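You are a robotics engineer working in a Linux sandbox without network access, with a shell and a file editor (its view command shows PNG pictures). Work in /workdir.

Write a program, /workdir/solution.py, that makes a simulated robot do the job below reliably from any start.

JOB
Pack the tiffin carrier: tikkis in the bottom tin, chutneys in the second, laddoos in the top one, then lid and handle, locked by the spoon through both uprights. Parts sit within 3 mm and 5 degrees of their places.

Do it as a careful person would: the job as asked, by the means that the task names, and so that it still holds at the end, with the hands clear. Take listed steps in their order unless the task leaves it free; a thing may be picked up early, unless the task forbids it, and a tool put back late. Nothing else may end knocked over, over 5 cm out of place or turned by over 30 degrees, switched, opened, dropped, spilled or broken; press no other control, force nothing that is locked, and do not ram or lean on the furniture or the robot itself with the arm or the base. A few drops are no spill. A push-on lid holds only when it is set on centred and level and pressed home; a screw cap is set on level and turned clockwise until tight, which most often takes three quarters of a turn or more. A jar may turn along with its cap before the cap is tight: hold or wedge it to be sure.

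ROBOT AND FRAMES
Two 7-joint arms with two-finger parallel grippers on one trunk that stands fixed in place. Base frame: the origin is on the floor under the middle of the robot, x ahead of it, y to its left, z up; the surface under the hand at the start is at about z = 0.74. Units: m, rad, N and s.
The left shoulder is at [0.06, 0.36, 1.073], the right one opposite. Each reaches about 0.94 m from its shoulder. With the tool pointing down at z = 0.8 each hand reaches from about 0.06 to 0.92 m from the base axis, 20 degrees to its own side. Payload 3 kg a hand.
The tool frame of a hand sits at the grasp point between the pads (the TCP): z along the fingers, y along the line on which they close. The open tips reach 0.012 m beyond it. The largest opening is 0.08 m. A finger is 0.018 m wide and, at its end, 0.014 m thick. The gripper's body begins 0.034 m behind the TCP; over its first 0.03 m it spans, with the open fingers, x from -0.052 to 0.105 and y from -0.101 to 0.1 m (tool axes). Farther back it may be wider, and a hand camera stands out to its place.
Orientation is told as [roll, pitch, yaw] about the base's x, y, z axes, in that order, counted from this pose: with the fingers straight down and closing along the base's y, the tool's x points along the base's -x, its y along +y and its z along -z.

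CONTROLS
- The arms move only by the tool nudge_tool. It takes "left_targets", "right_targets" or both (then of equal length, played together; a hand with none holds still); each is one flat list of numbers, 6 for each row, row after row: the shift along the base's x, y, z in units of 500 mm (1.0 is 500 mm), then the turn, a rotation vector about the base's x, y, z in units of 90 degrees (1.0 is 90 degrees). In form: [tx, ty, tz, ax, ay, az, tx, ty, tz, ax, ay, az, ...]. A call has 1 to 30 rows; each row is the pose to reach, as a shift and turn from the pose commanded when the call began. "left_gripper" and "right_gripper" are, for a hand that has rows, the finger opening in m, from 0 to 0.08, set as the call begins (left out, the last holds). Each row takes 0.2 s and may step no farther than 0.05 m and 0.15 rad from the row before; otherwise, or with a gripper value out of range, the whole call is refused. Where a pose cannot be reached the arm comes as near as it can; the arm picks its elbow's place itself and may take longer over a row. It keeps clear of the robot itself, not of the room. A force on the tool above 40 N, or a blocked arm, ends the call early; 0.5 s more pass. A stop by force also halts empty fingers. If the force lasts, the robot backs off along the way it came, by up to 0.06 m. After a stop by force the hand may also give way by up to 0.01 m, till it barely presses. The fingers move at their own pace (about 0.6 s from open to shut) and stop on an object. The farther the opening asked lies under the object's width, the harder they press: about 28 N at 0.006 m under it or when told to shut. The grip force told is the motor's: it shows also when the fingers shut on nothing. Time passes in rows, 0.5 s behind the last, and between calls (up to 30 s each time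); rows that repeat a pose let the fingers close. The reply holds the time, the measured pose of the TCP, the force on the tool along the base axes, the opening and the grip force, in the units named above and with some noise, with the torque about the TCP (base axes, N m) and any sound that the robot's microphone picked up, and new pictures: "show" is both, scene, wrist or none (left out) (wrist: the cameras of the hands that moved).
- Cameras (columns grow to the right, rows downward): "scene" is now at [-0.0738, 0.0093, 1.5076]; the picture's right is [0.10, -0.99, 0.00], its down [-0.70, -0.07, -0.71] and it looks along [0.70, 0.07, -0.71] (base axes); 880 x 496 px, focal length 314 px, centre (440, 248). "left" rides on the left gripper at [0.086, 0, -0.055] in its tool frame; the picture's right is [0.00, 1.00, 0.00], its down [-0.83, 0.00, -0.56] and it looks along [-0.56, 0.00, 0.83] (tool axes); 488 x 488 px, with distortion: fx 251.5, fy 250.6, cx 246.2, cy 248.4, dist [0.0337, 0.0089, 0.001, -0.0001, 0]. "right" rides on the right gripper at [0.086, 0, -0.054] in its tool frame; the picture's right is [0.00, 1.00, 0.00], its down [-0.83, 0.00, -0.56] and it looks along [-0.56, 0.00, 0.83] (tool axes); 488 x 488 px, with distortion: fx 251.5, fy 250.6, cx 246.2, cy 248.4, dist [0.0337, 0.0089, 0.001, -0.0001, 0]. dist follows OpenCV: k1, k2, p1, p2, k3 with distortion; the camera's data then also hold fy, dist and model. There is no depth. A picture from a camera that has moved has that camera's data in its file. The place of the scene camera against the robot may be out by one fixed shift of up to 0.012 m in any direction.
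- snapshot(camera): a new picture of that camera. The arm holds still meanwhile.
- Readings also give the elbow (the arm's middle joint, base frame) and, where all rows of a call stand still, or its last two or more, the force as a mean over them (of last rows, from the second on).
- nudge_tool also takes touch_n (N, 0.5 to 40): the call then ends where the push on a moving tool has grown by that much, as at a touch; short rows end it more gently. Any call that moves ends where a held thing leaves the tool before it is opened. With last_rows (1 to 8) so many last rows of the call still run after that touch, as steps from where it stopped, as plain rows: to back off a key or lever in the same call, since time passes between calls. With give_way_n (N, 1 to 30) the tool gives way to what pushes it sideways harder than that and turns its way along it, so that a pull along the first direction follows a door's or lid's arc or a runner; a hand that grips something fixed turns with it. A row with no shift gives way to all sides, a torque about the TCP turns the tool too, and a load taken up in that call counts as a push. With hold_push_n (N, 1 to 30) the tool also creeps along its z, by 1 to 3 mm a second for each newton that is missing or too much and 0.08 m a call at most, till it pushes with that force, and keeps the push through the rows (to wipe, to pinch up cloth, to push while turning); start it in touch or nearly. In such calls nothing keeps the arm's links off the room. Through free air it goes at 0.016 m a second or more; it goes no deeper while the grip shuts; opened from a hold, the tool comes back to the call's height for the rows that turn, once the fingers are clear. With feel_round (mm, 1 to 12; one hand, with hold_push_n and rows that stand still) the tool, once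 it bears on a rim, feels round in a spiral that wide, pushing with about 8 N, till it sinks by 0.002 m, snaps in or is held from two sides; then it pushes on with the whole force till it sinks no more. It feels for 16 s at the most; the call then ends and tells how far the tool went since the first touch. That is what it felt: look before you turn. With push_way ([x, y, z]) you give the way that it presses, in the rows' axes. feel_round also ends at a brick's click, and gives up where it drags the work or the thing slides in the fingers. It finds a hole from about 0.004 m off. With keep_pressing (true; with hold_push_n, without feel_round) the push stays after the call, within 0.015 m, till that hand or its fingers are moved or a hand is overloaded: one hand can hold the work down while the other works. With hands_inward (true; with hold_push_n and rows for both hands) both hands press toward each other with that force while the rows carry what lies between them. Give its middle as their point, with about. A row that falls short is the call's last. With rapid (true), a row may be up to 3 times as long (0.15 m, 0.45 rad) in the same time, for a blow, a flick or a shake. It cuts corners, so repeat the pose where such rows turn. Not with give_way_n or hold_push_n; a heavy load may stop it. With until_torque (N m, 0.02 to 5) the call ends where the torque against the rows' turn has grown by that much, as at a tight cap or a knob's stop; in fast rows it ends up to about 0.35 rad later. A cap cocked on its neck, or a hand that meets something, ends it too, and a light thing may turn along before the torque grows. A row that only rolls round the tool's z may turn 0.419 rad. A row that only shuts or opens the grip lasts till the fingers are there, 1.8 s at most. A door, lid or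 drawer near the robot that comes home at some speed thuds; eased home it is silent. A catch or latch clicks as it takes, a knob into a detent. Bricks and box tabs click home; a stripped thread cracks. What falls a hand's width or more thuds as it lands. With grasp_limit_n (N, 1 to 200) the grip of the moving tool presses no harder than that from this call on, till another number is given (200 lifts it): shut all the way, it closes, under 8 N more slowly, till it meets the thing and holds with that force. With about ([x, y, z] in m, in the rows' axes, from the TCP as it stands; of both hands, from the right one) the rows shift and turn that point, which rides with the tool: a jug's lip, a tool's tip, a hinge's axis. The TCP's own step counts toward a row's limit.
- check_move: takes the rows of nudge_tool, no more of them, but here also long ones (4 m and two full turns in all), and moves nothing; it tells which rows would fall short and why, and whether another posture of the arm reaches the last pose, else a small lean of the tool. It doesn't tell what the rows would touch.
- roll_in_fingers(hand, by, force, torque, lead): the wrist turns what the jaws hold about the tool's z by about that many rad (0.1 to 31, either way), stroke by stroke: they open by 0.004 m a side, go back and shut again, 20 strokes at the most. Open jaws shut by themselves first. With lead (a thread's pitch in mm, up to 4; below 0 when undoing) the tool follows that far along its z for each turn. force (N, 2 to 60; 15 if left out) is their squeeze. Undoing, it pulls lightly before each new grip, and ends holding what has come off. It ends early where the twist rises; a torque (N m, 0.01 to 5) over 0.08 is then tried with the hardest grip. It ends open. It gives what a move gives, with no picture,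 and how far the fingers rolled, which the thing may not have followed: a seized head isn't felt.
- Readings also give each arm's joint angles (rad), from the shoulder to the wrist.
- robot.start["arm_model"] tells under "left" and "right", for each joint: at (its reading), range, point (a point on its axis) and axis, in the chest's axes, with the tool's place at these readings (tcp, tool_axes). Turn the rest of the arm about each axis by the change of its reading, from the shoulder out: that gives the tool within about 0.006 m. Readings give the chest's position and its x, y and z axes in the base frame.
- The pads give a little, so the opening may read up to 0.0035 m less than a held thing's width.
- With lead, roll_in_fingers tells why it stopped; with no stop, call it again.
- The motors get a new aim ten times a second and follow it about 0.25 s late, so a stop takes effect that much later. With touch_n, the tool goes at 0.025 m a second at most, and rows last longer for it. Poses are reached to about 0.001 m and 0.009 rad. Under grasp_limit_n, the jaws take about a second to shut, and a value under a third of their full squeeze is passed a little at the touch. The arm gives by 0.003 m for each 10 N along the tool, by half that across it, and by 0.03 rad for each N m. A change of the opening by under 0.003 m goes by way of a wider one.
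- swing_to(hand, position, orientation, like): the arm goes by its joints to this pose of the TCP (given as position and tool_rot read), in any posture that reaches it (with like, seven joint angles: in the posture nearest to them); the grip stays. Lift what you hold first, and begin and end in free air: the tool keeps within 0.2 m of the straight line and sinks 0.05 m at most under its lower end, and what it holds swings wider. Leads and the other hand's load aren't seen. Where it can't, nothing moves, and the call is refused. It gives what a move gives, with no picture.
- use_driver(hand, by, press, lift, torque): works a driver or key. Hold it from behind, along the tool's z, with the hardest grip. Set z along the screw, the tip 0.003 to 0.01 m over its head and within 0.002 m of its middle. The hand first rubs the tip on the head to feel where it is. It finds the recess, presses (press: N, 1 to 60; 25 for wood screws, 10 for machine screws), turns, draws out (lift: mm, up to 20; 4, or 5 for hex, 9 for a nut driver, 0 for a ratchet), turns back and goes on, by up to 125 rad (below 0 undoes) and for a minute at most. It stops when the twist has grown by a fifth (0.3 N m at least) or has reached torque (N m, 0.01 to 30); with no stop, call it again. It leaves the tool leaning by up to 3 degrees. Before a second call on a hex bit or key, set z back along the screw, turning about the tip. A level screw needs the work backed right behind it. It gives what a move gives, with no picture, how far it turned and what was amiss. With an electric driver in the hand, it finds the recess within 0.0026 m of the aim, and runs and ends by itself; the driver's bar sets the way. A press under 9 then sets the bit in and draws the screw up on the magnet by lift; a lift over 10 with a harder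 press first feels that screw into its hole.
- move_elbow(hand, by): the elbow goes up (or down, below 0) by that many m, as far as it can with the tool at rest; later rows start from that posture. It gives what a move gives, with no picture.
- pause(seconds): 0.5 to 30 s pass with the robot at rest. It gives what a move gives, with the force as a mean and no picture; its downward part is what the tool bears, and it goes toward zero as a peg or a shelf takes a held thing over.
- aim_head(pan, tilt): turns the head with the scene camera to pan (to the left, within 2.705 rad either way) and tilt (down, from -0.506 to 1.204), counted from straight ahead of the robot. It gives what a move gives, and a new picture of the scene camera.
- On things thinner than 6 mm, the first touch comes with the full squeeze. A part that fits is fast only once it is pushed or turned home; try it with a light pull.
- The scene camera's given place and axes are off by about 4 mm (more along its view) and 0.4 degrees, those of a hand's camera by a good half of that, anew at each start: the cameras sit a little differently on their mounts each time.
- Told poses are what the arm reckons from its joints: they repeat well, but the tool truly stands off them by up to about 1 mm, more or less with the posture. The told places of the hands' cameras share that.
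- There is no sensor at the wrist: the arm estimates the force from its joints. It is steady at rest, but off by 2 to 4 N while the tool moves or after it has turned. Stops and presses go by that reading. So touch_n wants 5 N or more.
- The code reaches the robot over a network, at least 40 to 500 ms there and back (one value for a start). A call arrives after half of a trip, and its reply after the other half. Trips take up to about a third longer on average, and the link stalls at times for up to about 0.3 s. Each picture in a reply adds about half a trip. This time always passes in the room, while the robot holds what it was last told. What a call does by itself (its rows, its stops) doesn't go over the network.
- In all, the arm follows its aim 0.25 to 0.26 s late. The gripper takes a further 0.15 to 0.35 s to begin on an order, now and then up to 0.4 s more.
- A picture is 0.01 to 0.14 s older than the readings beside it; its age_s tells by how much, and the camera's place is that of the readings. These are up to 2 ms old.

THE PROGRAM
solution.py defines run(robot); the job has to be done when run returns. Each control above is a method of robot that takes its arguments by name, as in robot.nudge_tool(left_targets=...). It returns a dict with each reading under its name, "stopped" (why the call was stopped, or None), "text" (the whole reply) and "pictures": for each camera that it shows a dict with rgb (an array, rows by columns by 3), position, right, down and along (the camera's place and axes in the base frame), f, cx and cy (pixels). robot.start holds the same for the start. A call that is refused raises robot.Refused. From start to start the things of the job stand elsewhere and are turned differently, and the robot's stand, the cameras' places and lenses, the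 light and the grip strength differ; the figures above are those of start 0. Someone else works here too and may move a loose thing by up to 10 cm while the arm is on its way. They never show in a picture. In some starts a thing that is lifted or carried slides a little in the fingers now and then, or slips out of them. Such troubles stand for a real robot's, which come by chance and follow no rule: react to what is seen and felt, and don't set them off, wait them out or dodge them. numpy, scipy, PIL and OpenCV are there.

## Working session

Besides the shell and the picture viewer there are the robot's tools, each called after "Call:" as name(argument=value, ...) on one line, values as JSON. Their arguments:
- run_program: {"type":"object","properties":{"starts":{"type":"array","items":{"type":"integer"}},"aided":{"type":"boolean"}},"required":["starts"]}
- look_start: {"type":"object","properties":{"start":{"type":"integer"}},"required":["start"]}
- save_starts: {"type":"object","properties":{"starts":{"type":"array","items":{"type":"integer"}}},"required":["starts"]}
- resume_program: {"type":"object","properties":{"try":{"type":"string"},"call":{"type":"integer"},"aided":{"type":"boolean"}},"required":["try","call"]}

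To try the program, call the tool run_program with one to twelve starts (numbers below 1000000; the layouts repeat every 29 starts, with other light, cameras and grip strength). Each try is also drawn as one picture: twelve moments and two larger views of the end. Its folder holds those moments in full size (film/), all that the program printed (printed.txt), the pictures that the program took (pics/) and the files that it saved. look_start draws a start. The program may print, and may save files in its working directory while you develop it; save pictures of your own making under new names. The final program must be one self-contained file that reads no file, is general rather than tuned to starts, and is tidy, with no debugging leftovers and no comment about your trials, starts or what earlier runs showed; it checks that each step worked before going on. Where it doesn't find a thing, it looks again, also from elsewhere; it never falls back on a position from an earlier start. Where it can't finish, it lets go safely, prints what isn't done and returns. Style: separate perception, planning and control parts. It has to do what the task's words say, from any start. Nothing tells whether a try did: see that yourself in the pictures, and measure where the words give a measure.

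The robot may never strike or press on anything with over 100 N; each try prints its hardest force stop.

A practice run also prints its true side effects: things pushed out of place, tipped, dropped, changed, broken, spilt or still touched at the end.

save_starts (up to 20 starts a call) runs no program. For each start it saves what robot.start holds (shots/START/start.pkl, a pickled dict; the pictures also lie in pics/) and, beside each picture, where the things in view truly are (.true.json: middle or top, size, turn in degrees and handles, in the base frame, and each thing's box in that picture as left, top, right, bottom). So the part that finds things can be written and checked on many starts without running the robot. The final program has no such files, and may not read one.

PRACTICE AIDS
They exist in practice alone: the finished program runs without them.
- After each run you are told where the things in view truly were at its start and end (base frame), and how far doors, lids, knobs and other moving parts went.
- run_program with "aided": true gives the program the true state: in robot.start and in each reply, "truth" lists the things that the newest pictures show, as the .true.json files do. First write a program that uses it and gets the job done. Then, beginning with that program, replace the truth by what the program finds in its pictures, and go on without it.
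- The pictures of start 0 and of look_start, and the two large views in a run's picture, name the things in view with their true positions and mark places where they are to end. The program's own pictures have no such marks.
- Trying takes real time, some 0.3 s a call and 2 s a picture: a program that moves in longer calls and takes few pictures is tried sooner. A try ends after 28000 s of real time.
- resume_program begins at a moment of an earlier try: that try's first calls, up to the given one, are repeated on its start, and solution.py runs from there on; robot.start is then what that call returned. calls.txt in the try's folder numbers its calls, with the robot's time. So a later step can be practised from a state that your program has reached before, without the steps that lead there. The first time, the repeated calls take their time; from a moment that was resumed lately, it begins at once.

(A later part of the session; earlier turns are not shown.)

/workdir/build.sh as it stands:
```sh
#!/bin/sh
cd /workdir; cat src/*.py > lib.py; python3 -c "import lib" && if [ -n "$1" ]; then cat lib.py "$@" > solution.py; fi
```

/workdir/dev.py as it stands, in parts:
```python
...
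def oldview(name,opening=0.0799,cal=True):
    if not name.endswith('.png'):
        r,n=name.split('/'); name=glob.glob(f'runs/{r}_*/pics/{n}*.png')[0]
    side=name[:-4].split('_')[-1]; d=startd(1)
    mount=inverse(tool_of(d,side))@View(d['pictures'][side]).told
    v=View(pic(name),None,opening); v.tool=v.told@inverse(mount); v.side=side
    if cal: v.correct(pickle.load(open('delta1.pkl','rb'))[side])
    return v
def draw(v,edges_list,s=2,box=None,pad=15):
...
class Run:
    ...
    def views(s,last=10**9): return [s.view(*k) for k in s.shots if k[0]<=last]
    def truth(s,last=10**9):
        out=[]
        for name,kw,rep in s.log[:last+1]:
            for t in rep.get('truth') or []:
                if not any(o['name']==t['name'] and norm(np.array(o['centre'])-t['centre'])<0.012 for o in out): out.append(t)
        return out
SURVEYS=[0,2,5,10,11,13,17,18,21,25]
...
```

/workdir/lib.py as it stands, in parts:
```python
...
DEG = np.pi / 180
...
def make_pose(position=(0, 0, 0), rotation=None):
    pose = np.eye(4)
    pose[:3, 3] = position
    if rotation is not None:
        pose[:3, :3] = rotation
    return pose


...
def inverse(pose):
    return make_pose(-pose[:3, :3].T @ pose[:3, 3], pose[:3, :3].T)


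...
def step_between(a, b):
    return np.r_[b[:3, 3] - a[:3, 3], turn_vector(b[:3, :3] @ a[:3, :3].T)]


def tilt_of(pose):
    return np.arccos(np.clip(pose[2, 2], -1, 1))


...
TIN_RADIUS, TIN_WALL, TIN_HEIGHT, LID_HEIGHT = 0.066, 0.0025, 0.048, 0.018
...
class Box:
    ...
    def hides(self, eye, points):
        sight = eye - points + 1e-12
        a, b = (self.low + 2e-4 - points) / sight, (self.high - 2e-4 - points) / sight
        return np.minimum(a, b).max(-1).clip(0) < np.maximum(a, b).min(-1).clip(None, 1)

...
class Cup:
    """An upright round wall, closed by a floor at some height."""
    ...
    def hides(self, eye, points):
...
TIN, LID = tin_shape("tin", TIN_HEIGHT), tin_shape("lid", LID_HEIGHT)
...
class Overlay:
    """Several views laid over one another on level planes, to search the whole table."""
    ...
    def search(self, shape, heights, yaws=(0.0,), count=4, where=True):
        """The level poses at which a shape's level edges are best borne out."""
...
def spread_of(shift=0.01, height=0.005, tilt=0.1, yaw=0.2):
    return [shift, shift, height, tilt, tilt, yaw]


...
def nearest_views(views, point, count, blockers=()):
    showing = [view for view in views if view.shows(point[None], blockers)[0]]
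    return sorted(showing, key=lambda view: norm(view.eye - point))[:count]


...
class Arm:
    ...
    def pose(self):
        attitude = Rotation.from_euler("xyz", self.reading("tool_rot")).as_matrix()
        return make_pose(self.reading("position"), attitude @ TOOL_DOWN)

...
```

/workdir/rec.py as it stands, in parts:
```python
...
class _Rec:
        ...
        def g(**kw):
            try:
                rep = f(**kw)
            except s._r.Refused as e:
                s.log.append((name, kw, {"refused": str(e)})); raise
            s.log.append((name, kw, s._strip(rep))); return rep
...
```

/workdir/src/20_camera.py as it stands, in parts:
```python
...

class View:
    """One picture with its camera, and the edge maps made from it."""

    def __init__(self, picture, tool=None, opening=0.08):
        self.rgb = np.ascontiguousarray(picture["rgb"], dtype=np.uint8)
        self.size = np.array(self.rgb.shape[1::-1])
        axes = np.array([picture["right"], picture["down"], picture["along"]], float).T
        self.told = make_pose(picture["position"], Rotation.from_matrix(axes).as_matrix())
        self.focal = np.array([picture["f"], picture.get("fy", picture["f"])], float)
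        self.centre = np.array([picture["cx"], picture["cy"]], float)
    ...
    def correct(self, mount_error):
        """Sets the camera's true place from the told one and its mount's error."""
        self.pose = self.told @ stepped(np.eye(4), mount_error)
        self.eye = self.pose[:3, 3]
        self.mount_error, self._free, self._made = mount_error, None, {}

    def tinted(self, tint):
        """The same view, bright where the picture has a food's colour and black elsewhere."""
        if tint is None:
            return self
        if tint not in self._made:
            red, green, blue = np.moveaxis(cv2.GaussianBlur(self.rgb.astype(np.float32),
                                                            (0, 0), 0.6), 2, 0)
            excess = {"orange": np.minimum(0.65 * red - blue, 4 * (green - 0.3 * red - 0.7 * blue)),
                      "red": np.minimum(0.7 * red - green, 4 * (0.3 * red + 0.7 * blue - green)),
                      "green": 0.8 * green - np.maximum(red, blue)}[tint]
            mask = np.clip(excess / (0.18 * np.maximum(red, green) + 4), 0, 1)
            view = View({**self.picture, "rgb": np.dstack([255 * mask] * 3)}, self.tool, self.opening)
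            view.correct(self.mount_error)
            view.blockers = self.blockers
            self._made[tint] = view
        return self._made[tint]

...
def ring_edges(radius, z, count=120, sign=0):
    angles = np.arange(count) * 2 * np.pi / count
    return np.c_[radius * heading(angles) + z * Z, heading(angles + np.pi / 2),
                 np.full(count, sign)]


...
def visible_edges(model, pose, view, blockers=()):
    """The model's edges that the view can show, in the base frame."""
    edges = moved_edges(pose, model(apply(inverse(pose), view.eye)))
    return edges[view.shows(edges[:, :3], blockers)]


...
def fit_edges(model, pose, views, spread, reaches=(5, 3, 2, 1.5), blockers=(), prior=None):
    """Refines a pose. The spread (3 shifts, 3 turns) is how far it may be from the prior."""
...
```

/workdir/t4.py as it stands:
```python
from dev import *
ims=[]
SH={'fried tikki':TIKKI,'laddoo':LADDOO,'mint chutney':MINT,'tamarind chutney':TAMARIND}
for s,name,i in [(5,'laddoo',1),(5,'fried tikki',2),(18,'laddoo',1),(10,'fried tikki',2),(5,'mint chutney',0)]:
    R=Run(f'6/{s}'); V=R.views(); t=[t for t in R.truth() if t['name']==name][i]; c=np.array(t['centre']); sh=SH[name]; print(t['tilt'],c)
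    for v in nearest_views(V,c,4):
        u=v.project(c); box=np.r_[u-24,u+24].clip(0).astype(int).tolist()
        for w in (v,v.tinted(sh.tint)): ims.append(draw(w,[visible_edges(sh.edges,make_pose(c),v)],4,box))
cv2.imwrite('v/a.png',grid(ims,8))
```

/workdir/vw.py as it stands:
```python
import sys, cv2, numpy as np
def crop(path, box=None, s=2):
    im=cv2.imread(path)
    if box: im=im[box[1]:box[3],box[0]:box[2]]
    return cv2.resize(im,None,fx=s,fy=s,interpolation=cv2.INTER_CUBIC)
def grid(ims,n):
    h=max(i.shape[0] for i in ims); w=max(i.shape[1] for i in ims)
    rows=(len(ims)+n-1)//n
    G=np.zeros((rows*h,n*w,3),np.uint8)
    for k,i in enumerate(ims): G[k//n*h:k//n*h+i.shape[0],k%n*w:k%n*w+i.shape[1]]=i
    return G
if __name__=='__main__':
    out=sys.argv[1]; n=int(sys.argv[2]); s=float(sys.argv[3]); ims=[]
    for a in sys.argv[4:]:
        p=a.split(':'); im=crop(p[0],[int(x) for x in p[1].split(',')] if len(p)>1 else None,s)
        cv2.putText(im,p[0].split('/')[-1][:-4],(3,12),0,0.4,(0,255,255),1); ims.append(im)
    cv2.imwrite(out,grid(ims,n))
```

View /workdir/v/a.png

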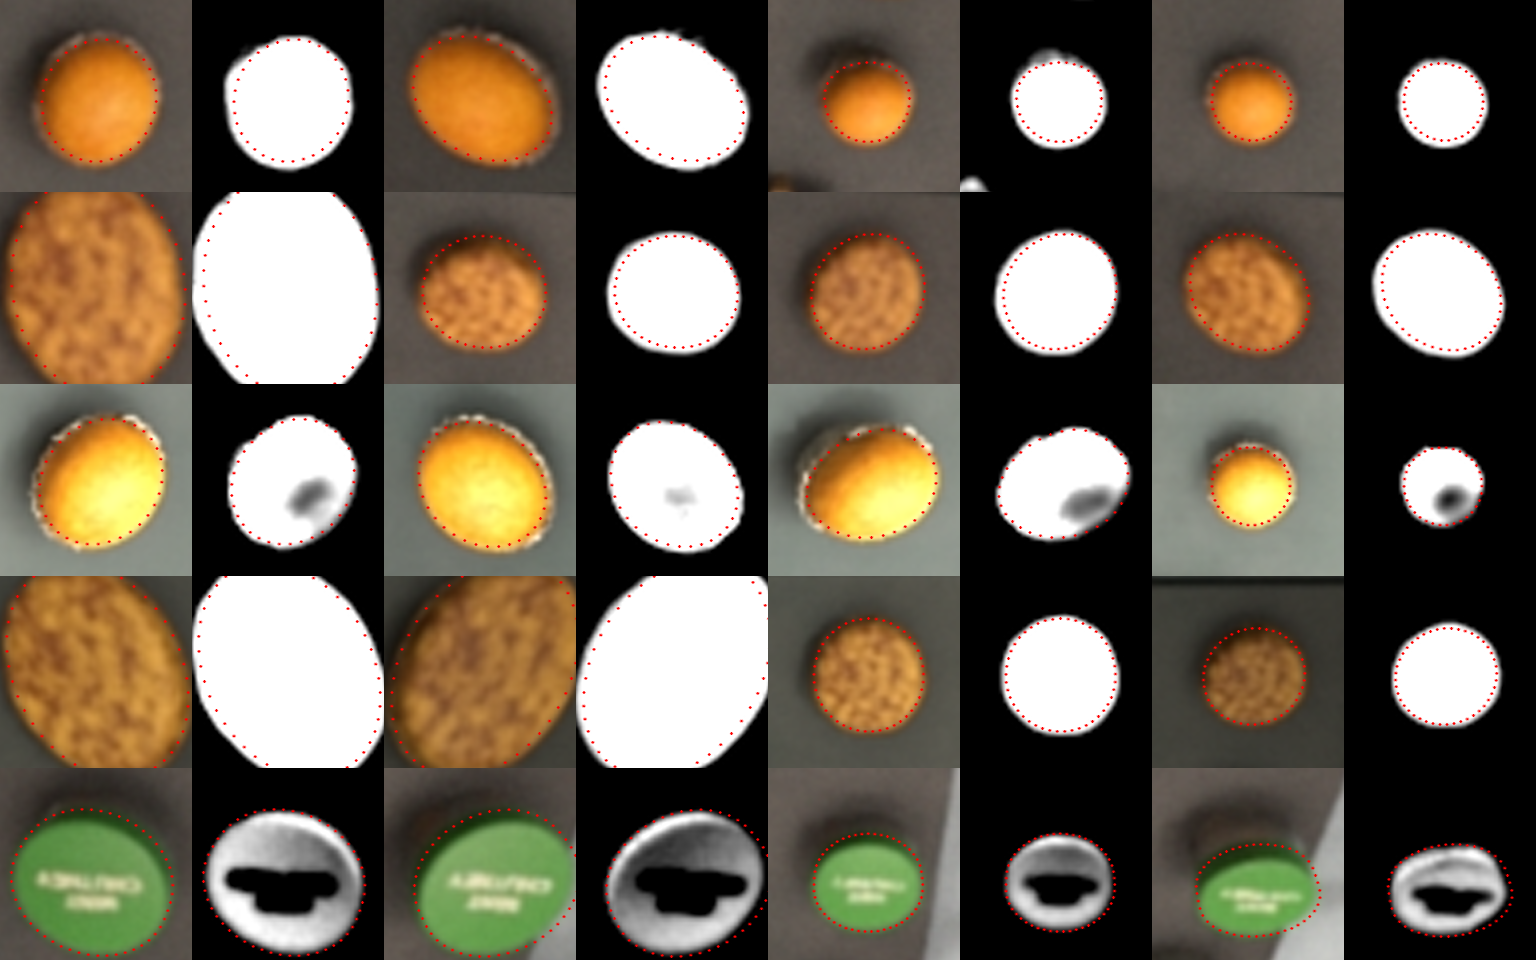

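```bash
cd /workdir && python3 - <<'EOF'
p='/workdir/src/20_camera.py'; s=open(p).read()
a=s.index("            red, green, blue = np.moveaxis(cv2.GaussianBlur(self.rgb"); b=s.index("            view.correct(self.mount_error)")
s=s[:a]+'''            mask = np.dstack([255 * colour_mask(self.rgb, tint)] * 3)
            view = View({**self.picture, "rgb": mask}, self.tool, self.opening)
'''+s[b:]
s=s.replace('''class View:
''','''def colour_mask(rgb, tint):
    """1 where a picture has a food's colour, 0 elsewhere, and a half on the outline between."""
    red, green, blue = np.moveaxis(cv2.GaussianBlur(rgb.astype(np.float32), (0, 0), 0.6), 2, 0)
    if tint == "green":
        excess, core = green - (red + blue) / 2, 0.8 * green > np.maximum(red, blue) + 2
    elif tint == "red":
        excess, core = red - green, (0.6 * red > green + 3) & (green < 0.25 * red + 0.75 * blue)
    else:
        excess, core = red - blue, (0.56 * red > blue + 3) & (green > 0.33 * red + 0.67 * blue)
    disc = cv2.getStructuringElement(cv2.MORPH_ELLIPSE, (7, 7))
    high = cv2.blur(cv2.dilate(excess * core, disc), (3, 3)) + 4
    low = cv2.blur(np.minimum(cv2.erode(excess, disc), 0.25 * high), (3, 3))
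    mask = np.clip(((excess - low) / np.maximum(high - low, 4) - 0.2) / 0.55, 0, 1)
    core = core.astype(np.uint8)
    return np.maximum(mask * cv2.dilate(core, np.ones((5, 5))), cv2.erode(core, disc))


class View:
''')
open(p,'w').write(s)
EOF
./build.sh; python3 t4.py >/dev/null; cat > t5.py <<'EOF'
from dev import *
ims=[]
for n,w,sh,c in [('005/052',0.03,TIN,None),('005/072',0.03,LID,None),('004/027',0.08,TIN,None),('004/028',0.08,TIN,None)]:
    v=oldview(n,w); O=Overlay([v]); p=O.search(sh,[0.752],count=1)[0] if n!='004/028' else f.pose
    H=sh.solids[0].high+2e-4; rim=np.vstack([ring_edges(TIN_RADIUS,H),ring_edges(TIN_RADIUS-TIN_WALL,H)])
    f=fit_edges(lambda e:rim,p,[v],spread_of()); g=fit_edges(sh.edges,p,[v],spread_of()); print(n,f.pose[:3,3],tilt_of(f.pose)/DEG,f.support,g.pose[:3,3],tilt_of(g.pose)/DEG,g.support)
    ims.append(draw(v,[visible_edges(sh.edges,f.pose,v)[::3]],3.3,'auto',8))
cv2.imwrite('v/b.png',grid(ims,2))
EOF
python3 t5.py; python3 -c "
import cv2; a=cv2.imread('v/a.png'); cv2.imwrite('v/a.png',cv2.resize(a,None,fx=.7,fy=.7,interpolation=cv2.INTER_AREA))"
```

```text
005/052 [0.6264 0.355  0.7506] 0.773677077056745 0.8009747757350799 [0.6263 0.355  0.7507] 0.5690575957037922 0.7489665881448889
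005/072 [0.8528 0.5492 0.7516] 0.3420739368504524 0.7921703059676083 [0.8528 0.5489 0.7514] 0.26225591983581353 0.7842083947297401
004/027 [0.6265 0.3576 0.7506] 0.16283316788002564 0.8066872517799958 [0.6265 0.3575 0.7507] 0.10505670609598362 0.8036023313828778
004/028 [0.625  0.3577 0.7513] 0.3523436199045177 0.8031567678365276 [0.6265 0.3576 0.7515] 0.4192965165459492 0.808576009939306
```

View /workdir/v/a.png

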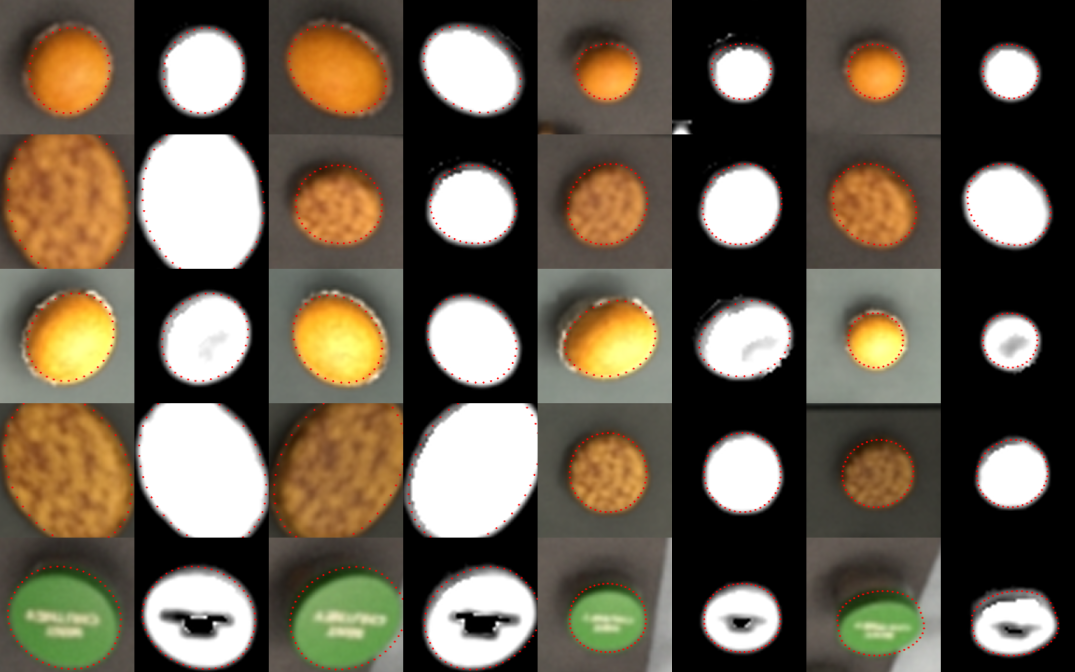

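View /workdir/v/b.png

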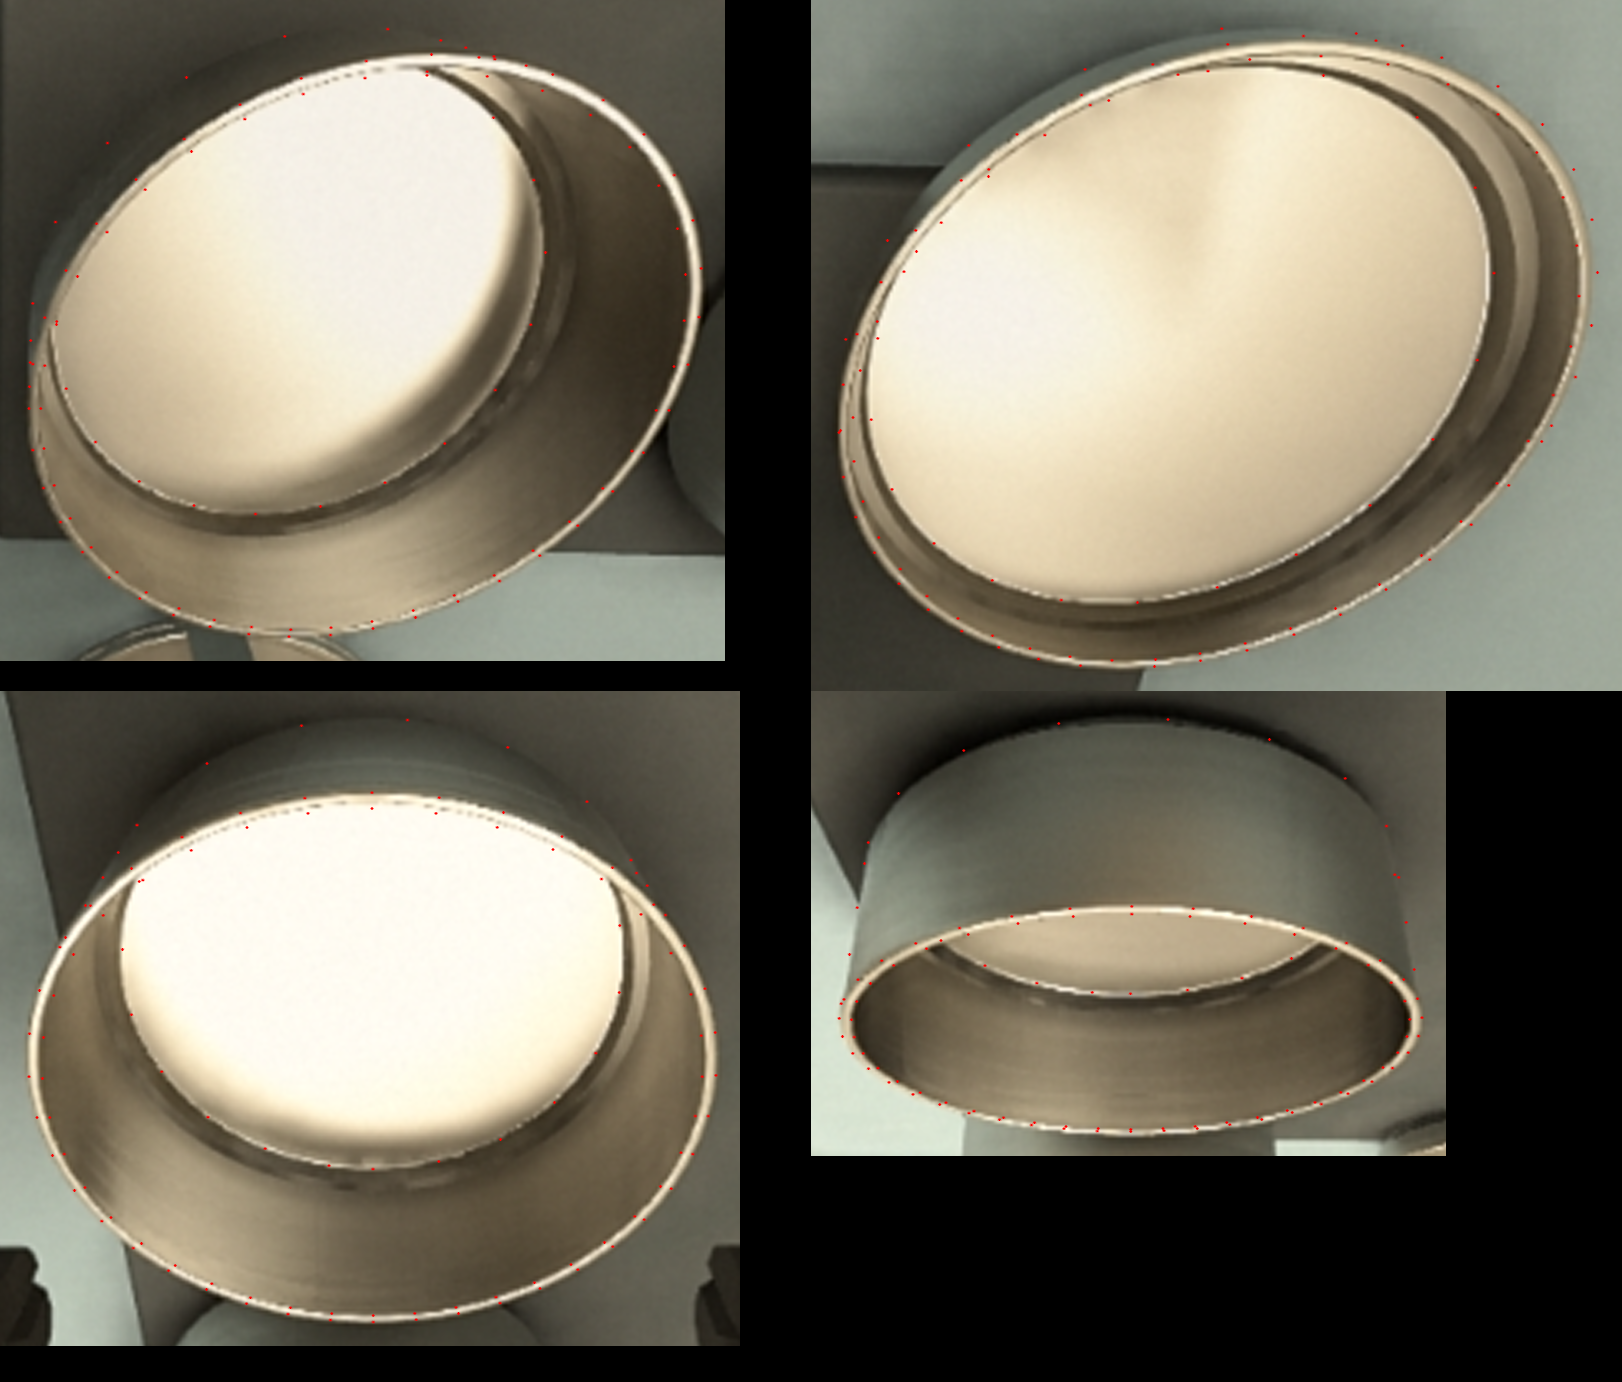

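```bash
cd /workdir && cat > t6.py <<'EOF'
from dev import *
cases=[]
for s in SURVEYS[:6]:
    R=Run(f'6/{s}'); V=[v for v in R.views() if v.side=='left']
    for t in R.truth():
        if t['name'] in('tiffin tin','shallow tiffin lid') and t['tilt']==0:
            c=np.array([*t['centre'][:2],0.752]); cases.append((0.048 if t['name']=='tiffin tin' else 0.018,c,nearest_views(V,c+0.03*Z,4)))
close=[(0.048,np.array([.6265,.357,.752]),[oldview(n,w)]) for n,w in [('005/052',0.03),('004/027',.08),('004/028',.08)]]+[(0.018,np.array([.853,.549,.752]),[oldview(n,w)]) for n,w in [('005/072',0.03),('004/031',0.08)]]
def model(H,ro,ri,sg,dz,floor,bot):
    e=[ring_edges(ro,H+dz,sign=sg),ring_edges(ri,H+dz,sign=-sg)]
    if floor: e.append(ring_edges(*floor,60,sign=sg))
    if bot: e.append(ring_edges(.066,bot,60))
    e=np.vstack(e); cup=Cup(.06475,0,H+dz-2e-4,0.001)
    return lambda eye:e[~cup.hides(eye,e[:,:3])]
for a in [(.066,.0635,0,0,None,0),(.066,.0635,1,0,None,0),(.0658,.0638,1,0,None,0),(.066,.064,1,0,None,0),(.066,.064,0,0,None,0),(.066,.0638,1,-.0005,None,0),(.066,.0638,1,-.0005,(.0596,.0035),0),(.066,.0638,1,-.0005,(.060,.0025),0),(.066,.0638,1,-.0005,(.060,.0025),0.006),(.066,.0638,1,-.0005,(.060,.0025),0.005)]:
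    out=[]
    for C in (cases,close):
        E=np.array([np.r_[(f.pose[:3,3]-c)*1e3,tilt_of(f.pose)/DEG,f.support] for H,c,V in C for f in [fit_edges(model(H,*a),make_pose(c),V,spread_of())]])
        out.append(f"{E.mean(0).round(2)} {E[:,:3].std(0).round(2)}")
    print(a,'\n    ',' || '.join(out))
EOF
python3 t6.py
```

```text
(0.066, 0.0635, 0, 0, None, 0) 
     [ 0.44 -0.28 -1.37  0.47  0.73] [0.81 0.51 0.64] || [-0.41  0.55 -0.4   0.48  0.74] [0.51 0.7  0.97]
(0.066, 0.0635, 1, 0, None, 0) 
     [ 0.35 -0.14 -0.86  0.27  0.66] [0.72 0.47 0.43] || [-0.19 -0.06 -1.08  0.35  0.71] [0.2  1.3  0.59]
(0.0658, 0.0638, 1, 0, None, 0) 
     [ 0.51 -0.19 -1.1   0.44  0.64] [0.76 0.48 0.39] || [-0.26  0.27 -0.82  0.26  0.76] [0.13 1.05 0.2 ]
(0.066, 0.064, 1, 0, None, 0) 
     [ 0.48 -0.17 -1.37  0.24  0.64] [0.74 0.49 0.39] || [ 0.09  0.17 -1.2   0.26  0.76] [0.24 1.15 0.26]
(0.066, 0.064, 0, 0, None, 0) 
     [ 0.73 -0.39 -1.91  0.84  0.75] [1.03 0.61 0.62] || [-0.08  0.41 -0.86  0.49  0.8 ] [0.6  0.75 0.66]
(0.066, 0.0638, 1, -0.0005, None, 0) 
     [ 0.42 -0.16 -0.66  0.23  0.65] [0.72 0.48 0.4 ] || [-0.04  0.19 -0.53  0.29  0.74] [0.1  1.16 0.31]
(0.066, 0.0638, 1, -0.0005, (0.0596, 0.0035), 0) 
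     [ 0.33 -0.21 -0.59  0.23  0.69] [0.71 0.49 0.38] || [-0.23  0.24 -0.45  0.15  0.76] [0.17 1.05 0.19]
(0.066, 0.0638, 1, -0.0005, (0.06, 0.0025), 0) 
     [ 0.42 -0.21 -0.59  0.26  0.68] [0.7  0.48 0.39] || [ 0.02  0.02 -0.63  0.27  0.76] [0.17 1.27 0.29]
(0.066, 0.0638, 1, -0.0005, (0.06, 0.0025), 0.006) 
     [ 0.43 -0.2  -0.54  0.24  0.67] [0.7  0.48 0.4 ] || [ 0.07 -0.04 -0.73  0.29  0.75] [0.23 1.29 0.34]
(0.066, 0.0638, 1, -0.0005, (0.06, 0.0025), 0.005) 
     [ 0.43 -0.2  -0.55  0.25  0.66] [0.7  0.48 0.4 ] || [ 0.12 -0.07 -0.77  0.32  0.73] [0.24 1.31 0.37]
```

```bash
cd /workdir && cat > t7.py <<'EOF'
from dev import *
for s in (0,10):
    R=Run(f'6/{s}')
    for c in('left','right'):
        V=[v for v in R.views() if v.side==c]; m=inverse(V[0].tool)@V[0].told
        for v in V[1:]: print(s,c,v.k,(step_between(v.tool,v.told@inverse(m))*1e3).round(1),v.picture['age_s'])
print(R.log[1][2]['text']); print(R.log[2][2]['text'],R.log[2][2]['taken']); print([l[2].get('clock') for l in R.log])
import json
print([ (t['name'],t['centre']) for t in json.load(open(glob.glob('shots/1/pics/*left.true.json')[0])) if 'tin' in t['name']])
EOF
python3 t7.py
```

```text
0 left 2 [ 0.1 -0.2 -0.   0.3  0.4 -1.9] 0.04
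0 left 5 [ 0.6  0.2 -0.8  1.8 -0.1 -0.4] 0.033
0 left 8 [ 0.2 -0.1 -0.4  1.8 -1.9 -0.8] 0.035
0 left 11 [-0.   0.2 -0.1  0.1 -1.9 -0.7] 0.016
0 left 14 [ 0.1  0.2  0.2 -1.8  0.2 -0.7] 0.024
0 right 3 [ 0.3  0.3 -0.2  0.3  2.1 -0. ] 0.046
0 right 6 [ 0.2  0.5 -0.4  2.3  0.1 -0. ] 0.025
0 right 9 [ 0.3 -0.3  0.3  1.8 -0.  -0.2] 0.038
0 right 12 [-0.2  0.4  0.4  0.4 -2.  -0.3] 0.038
0 right 15 [ 0.  -0.  -0.2 -1.9  0.  -0.1] 0.027
10 left 2 [ 0.2 -0.6  0.2  0.3 -0.  -0.1] 0.041
10 left 5 [ 0.3  0.2 -0.2  1.4  0.4 -0.6] 0.023
10 left 8 [-0.1  0.3 -0.2  1.6  0.4 -0. ] 0.014
10 left 11 [ 0.2 -0.2  0.2  0.3  0.5 -0.2] 0.021
10 left 14 [-0.  -0.   0.1  0.1  0.1 -0.3] 0.028
10 right 3 [ 0.   0.7 -0.1 -1.3 -0.1 -2. ] 0.016
10 right 6 [0.2 0.  0.1 1.9 0.1 0.2] 0.021
10 right 9 [-0.2  1.   0.7  2.6  0.5 -0.2] 0.017
10 right 12 [-0.4  0.7 -0.1 -0.8  0.5 -1.9] 0.043
10 right 15 [ 0.1  1.1 -0.1 -1.   0.4 -0. ] 0.036
clock: 2.1
left_position: [0.5596, 0.1696, 1.1002]
left_tool_rot: [0.0, 0.0, 0.0]
left_force: [-0.1, 1.0, -0.7]
left_wrist_torque: [-0.02, 0.02, 0.04]
left_width: 0.0801
left_finger_force: 0.1
left_joint angles: [0.218, -0.059, 0.143, 2.063, 0.009, 1.138, 0.358]
left_elbow: [0.119, 0.335, 1.3929]
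right_position: [0.5604, -0.3204, 1.0999]
right_tool_rot: [0.001, 0.0, 0.002]
right_force: [-0.8, 0.7, -0.3]
right_wrist_torque: [-0.33, -0.04, -0.04]
right_width: 0.0801
right_finger_force: 0.0
right_joint angles: [0.129, -0.157, -0.049, 2.173, -0.007, 1.126, 0.084]
right_elbow: [0.092, -0.3599, 1.398]
left joints allow a turn about the tool's z of: [4.014, -1.571]
right joints allow a turn about the tool's z of: [1.92, -3.665]
chest position: [-0.0, 0.0, 1.073]
chest axes: [[1.0, 0.0, 0.0001], [0.0, 1.0, -0.0001], [-0.0001, 0.0001, 1.0]]
head pan, tilt: [0.253, 0.761]
taken 
[0.0, 2.1, None, None, 4.9, None, None, 7.8, None, None, 10.4, None, None, 13.7, None, None]Traceback (most recent call last):
  File "/workdir/t7.py", line 9, in <module>
    print([ (t['name'],t['centre']) for t in json.load(open(glob.glob('shots/1/pics/*left.true.json')[0])) if 'tin' in t['name']])
                                                                                                                       ~^^^^^^^^
TypeError: string indices must be integers, not 'str'
```

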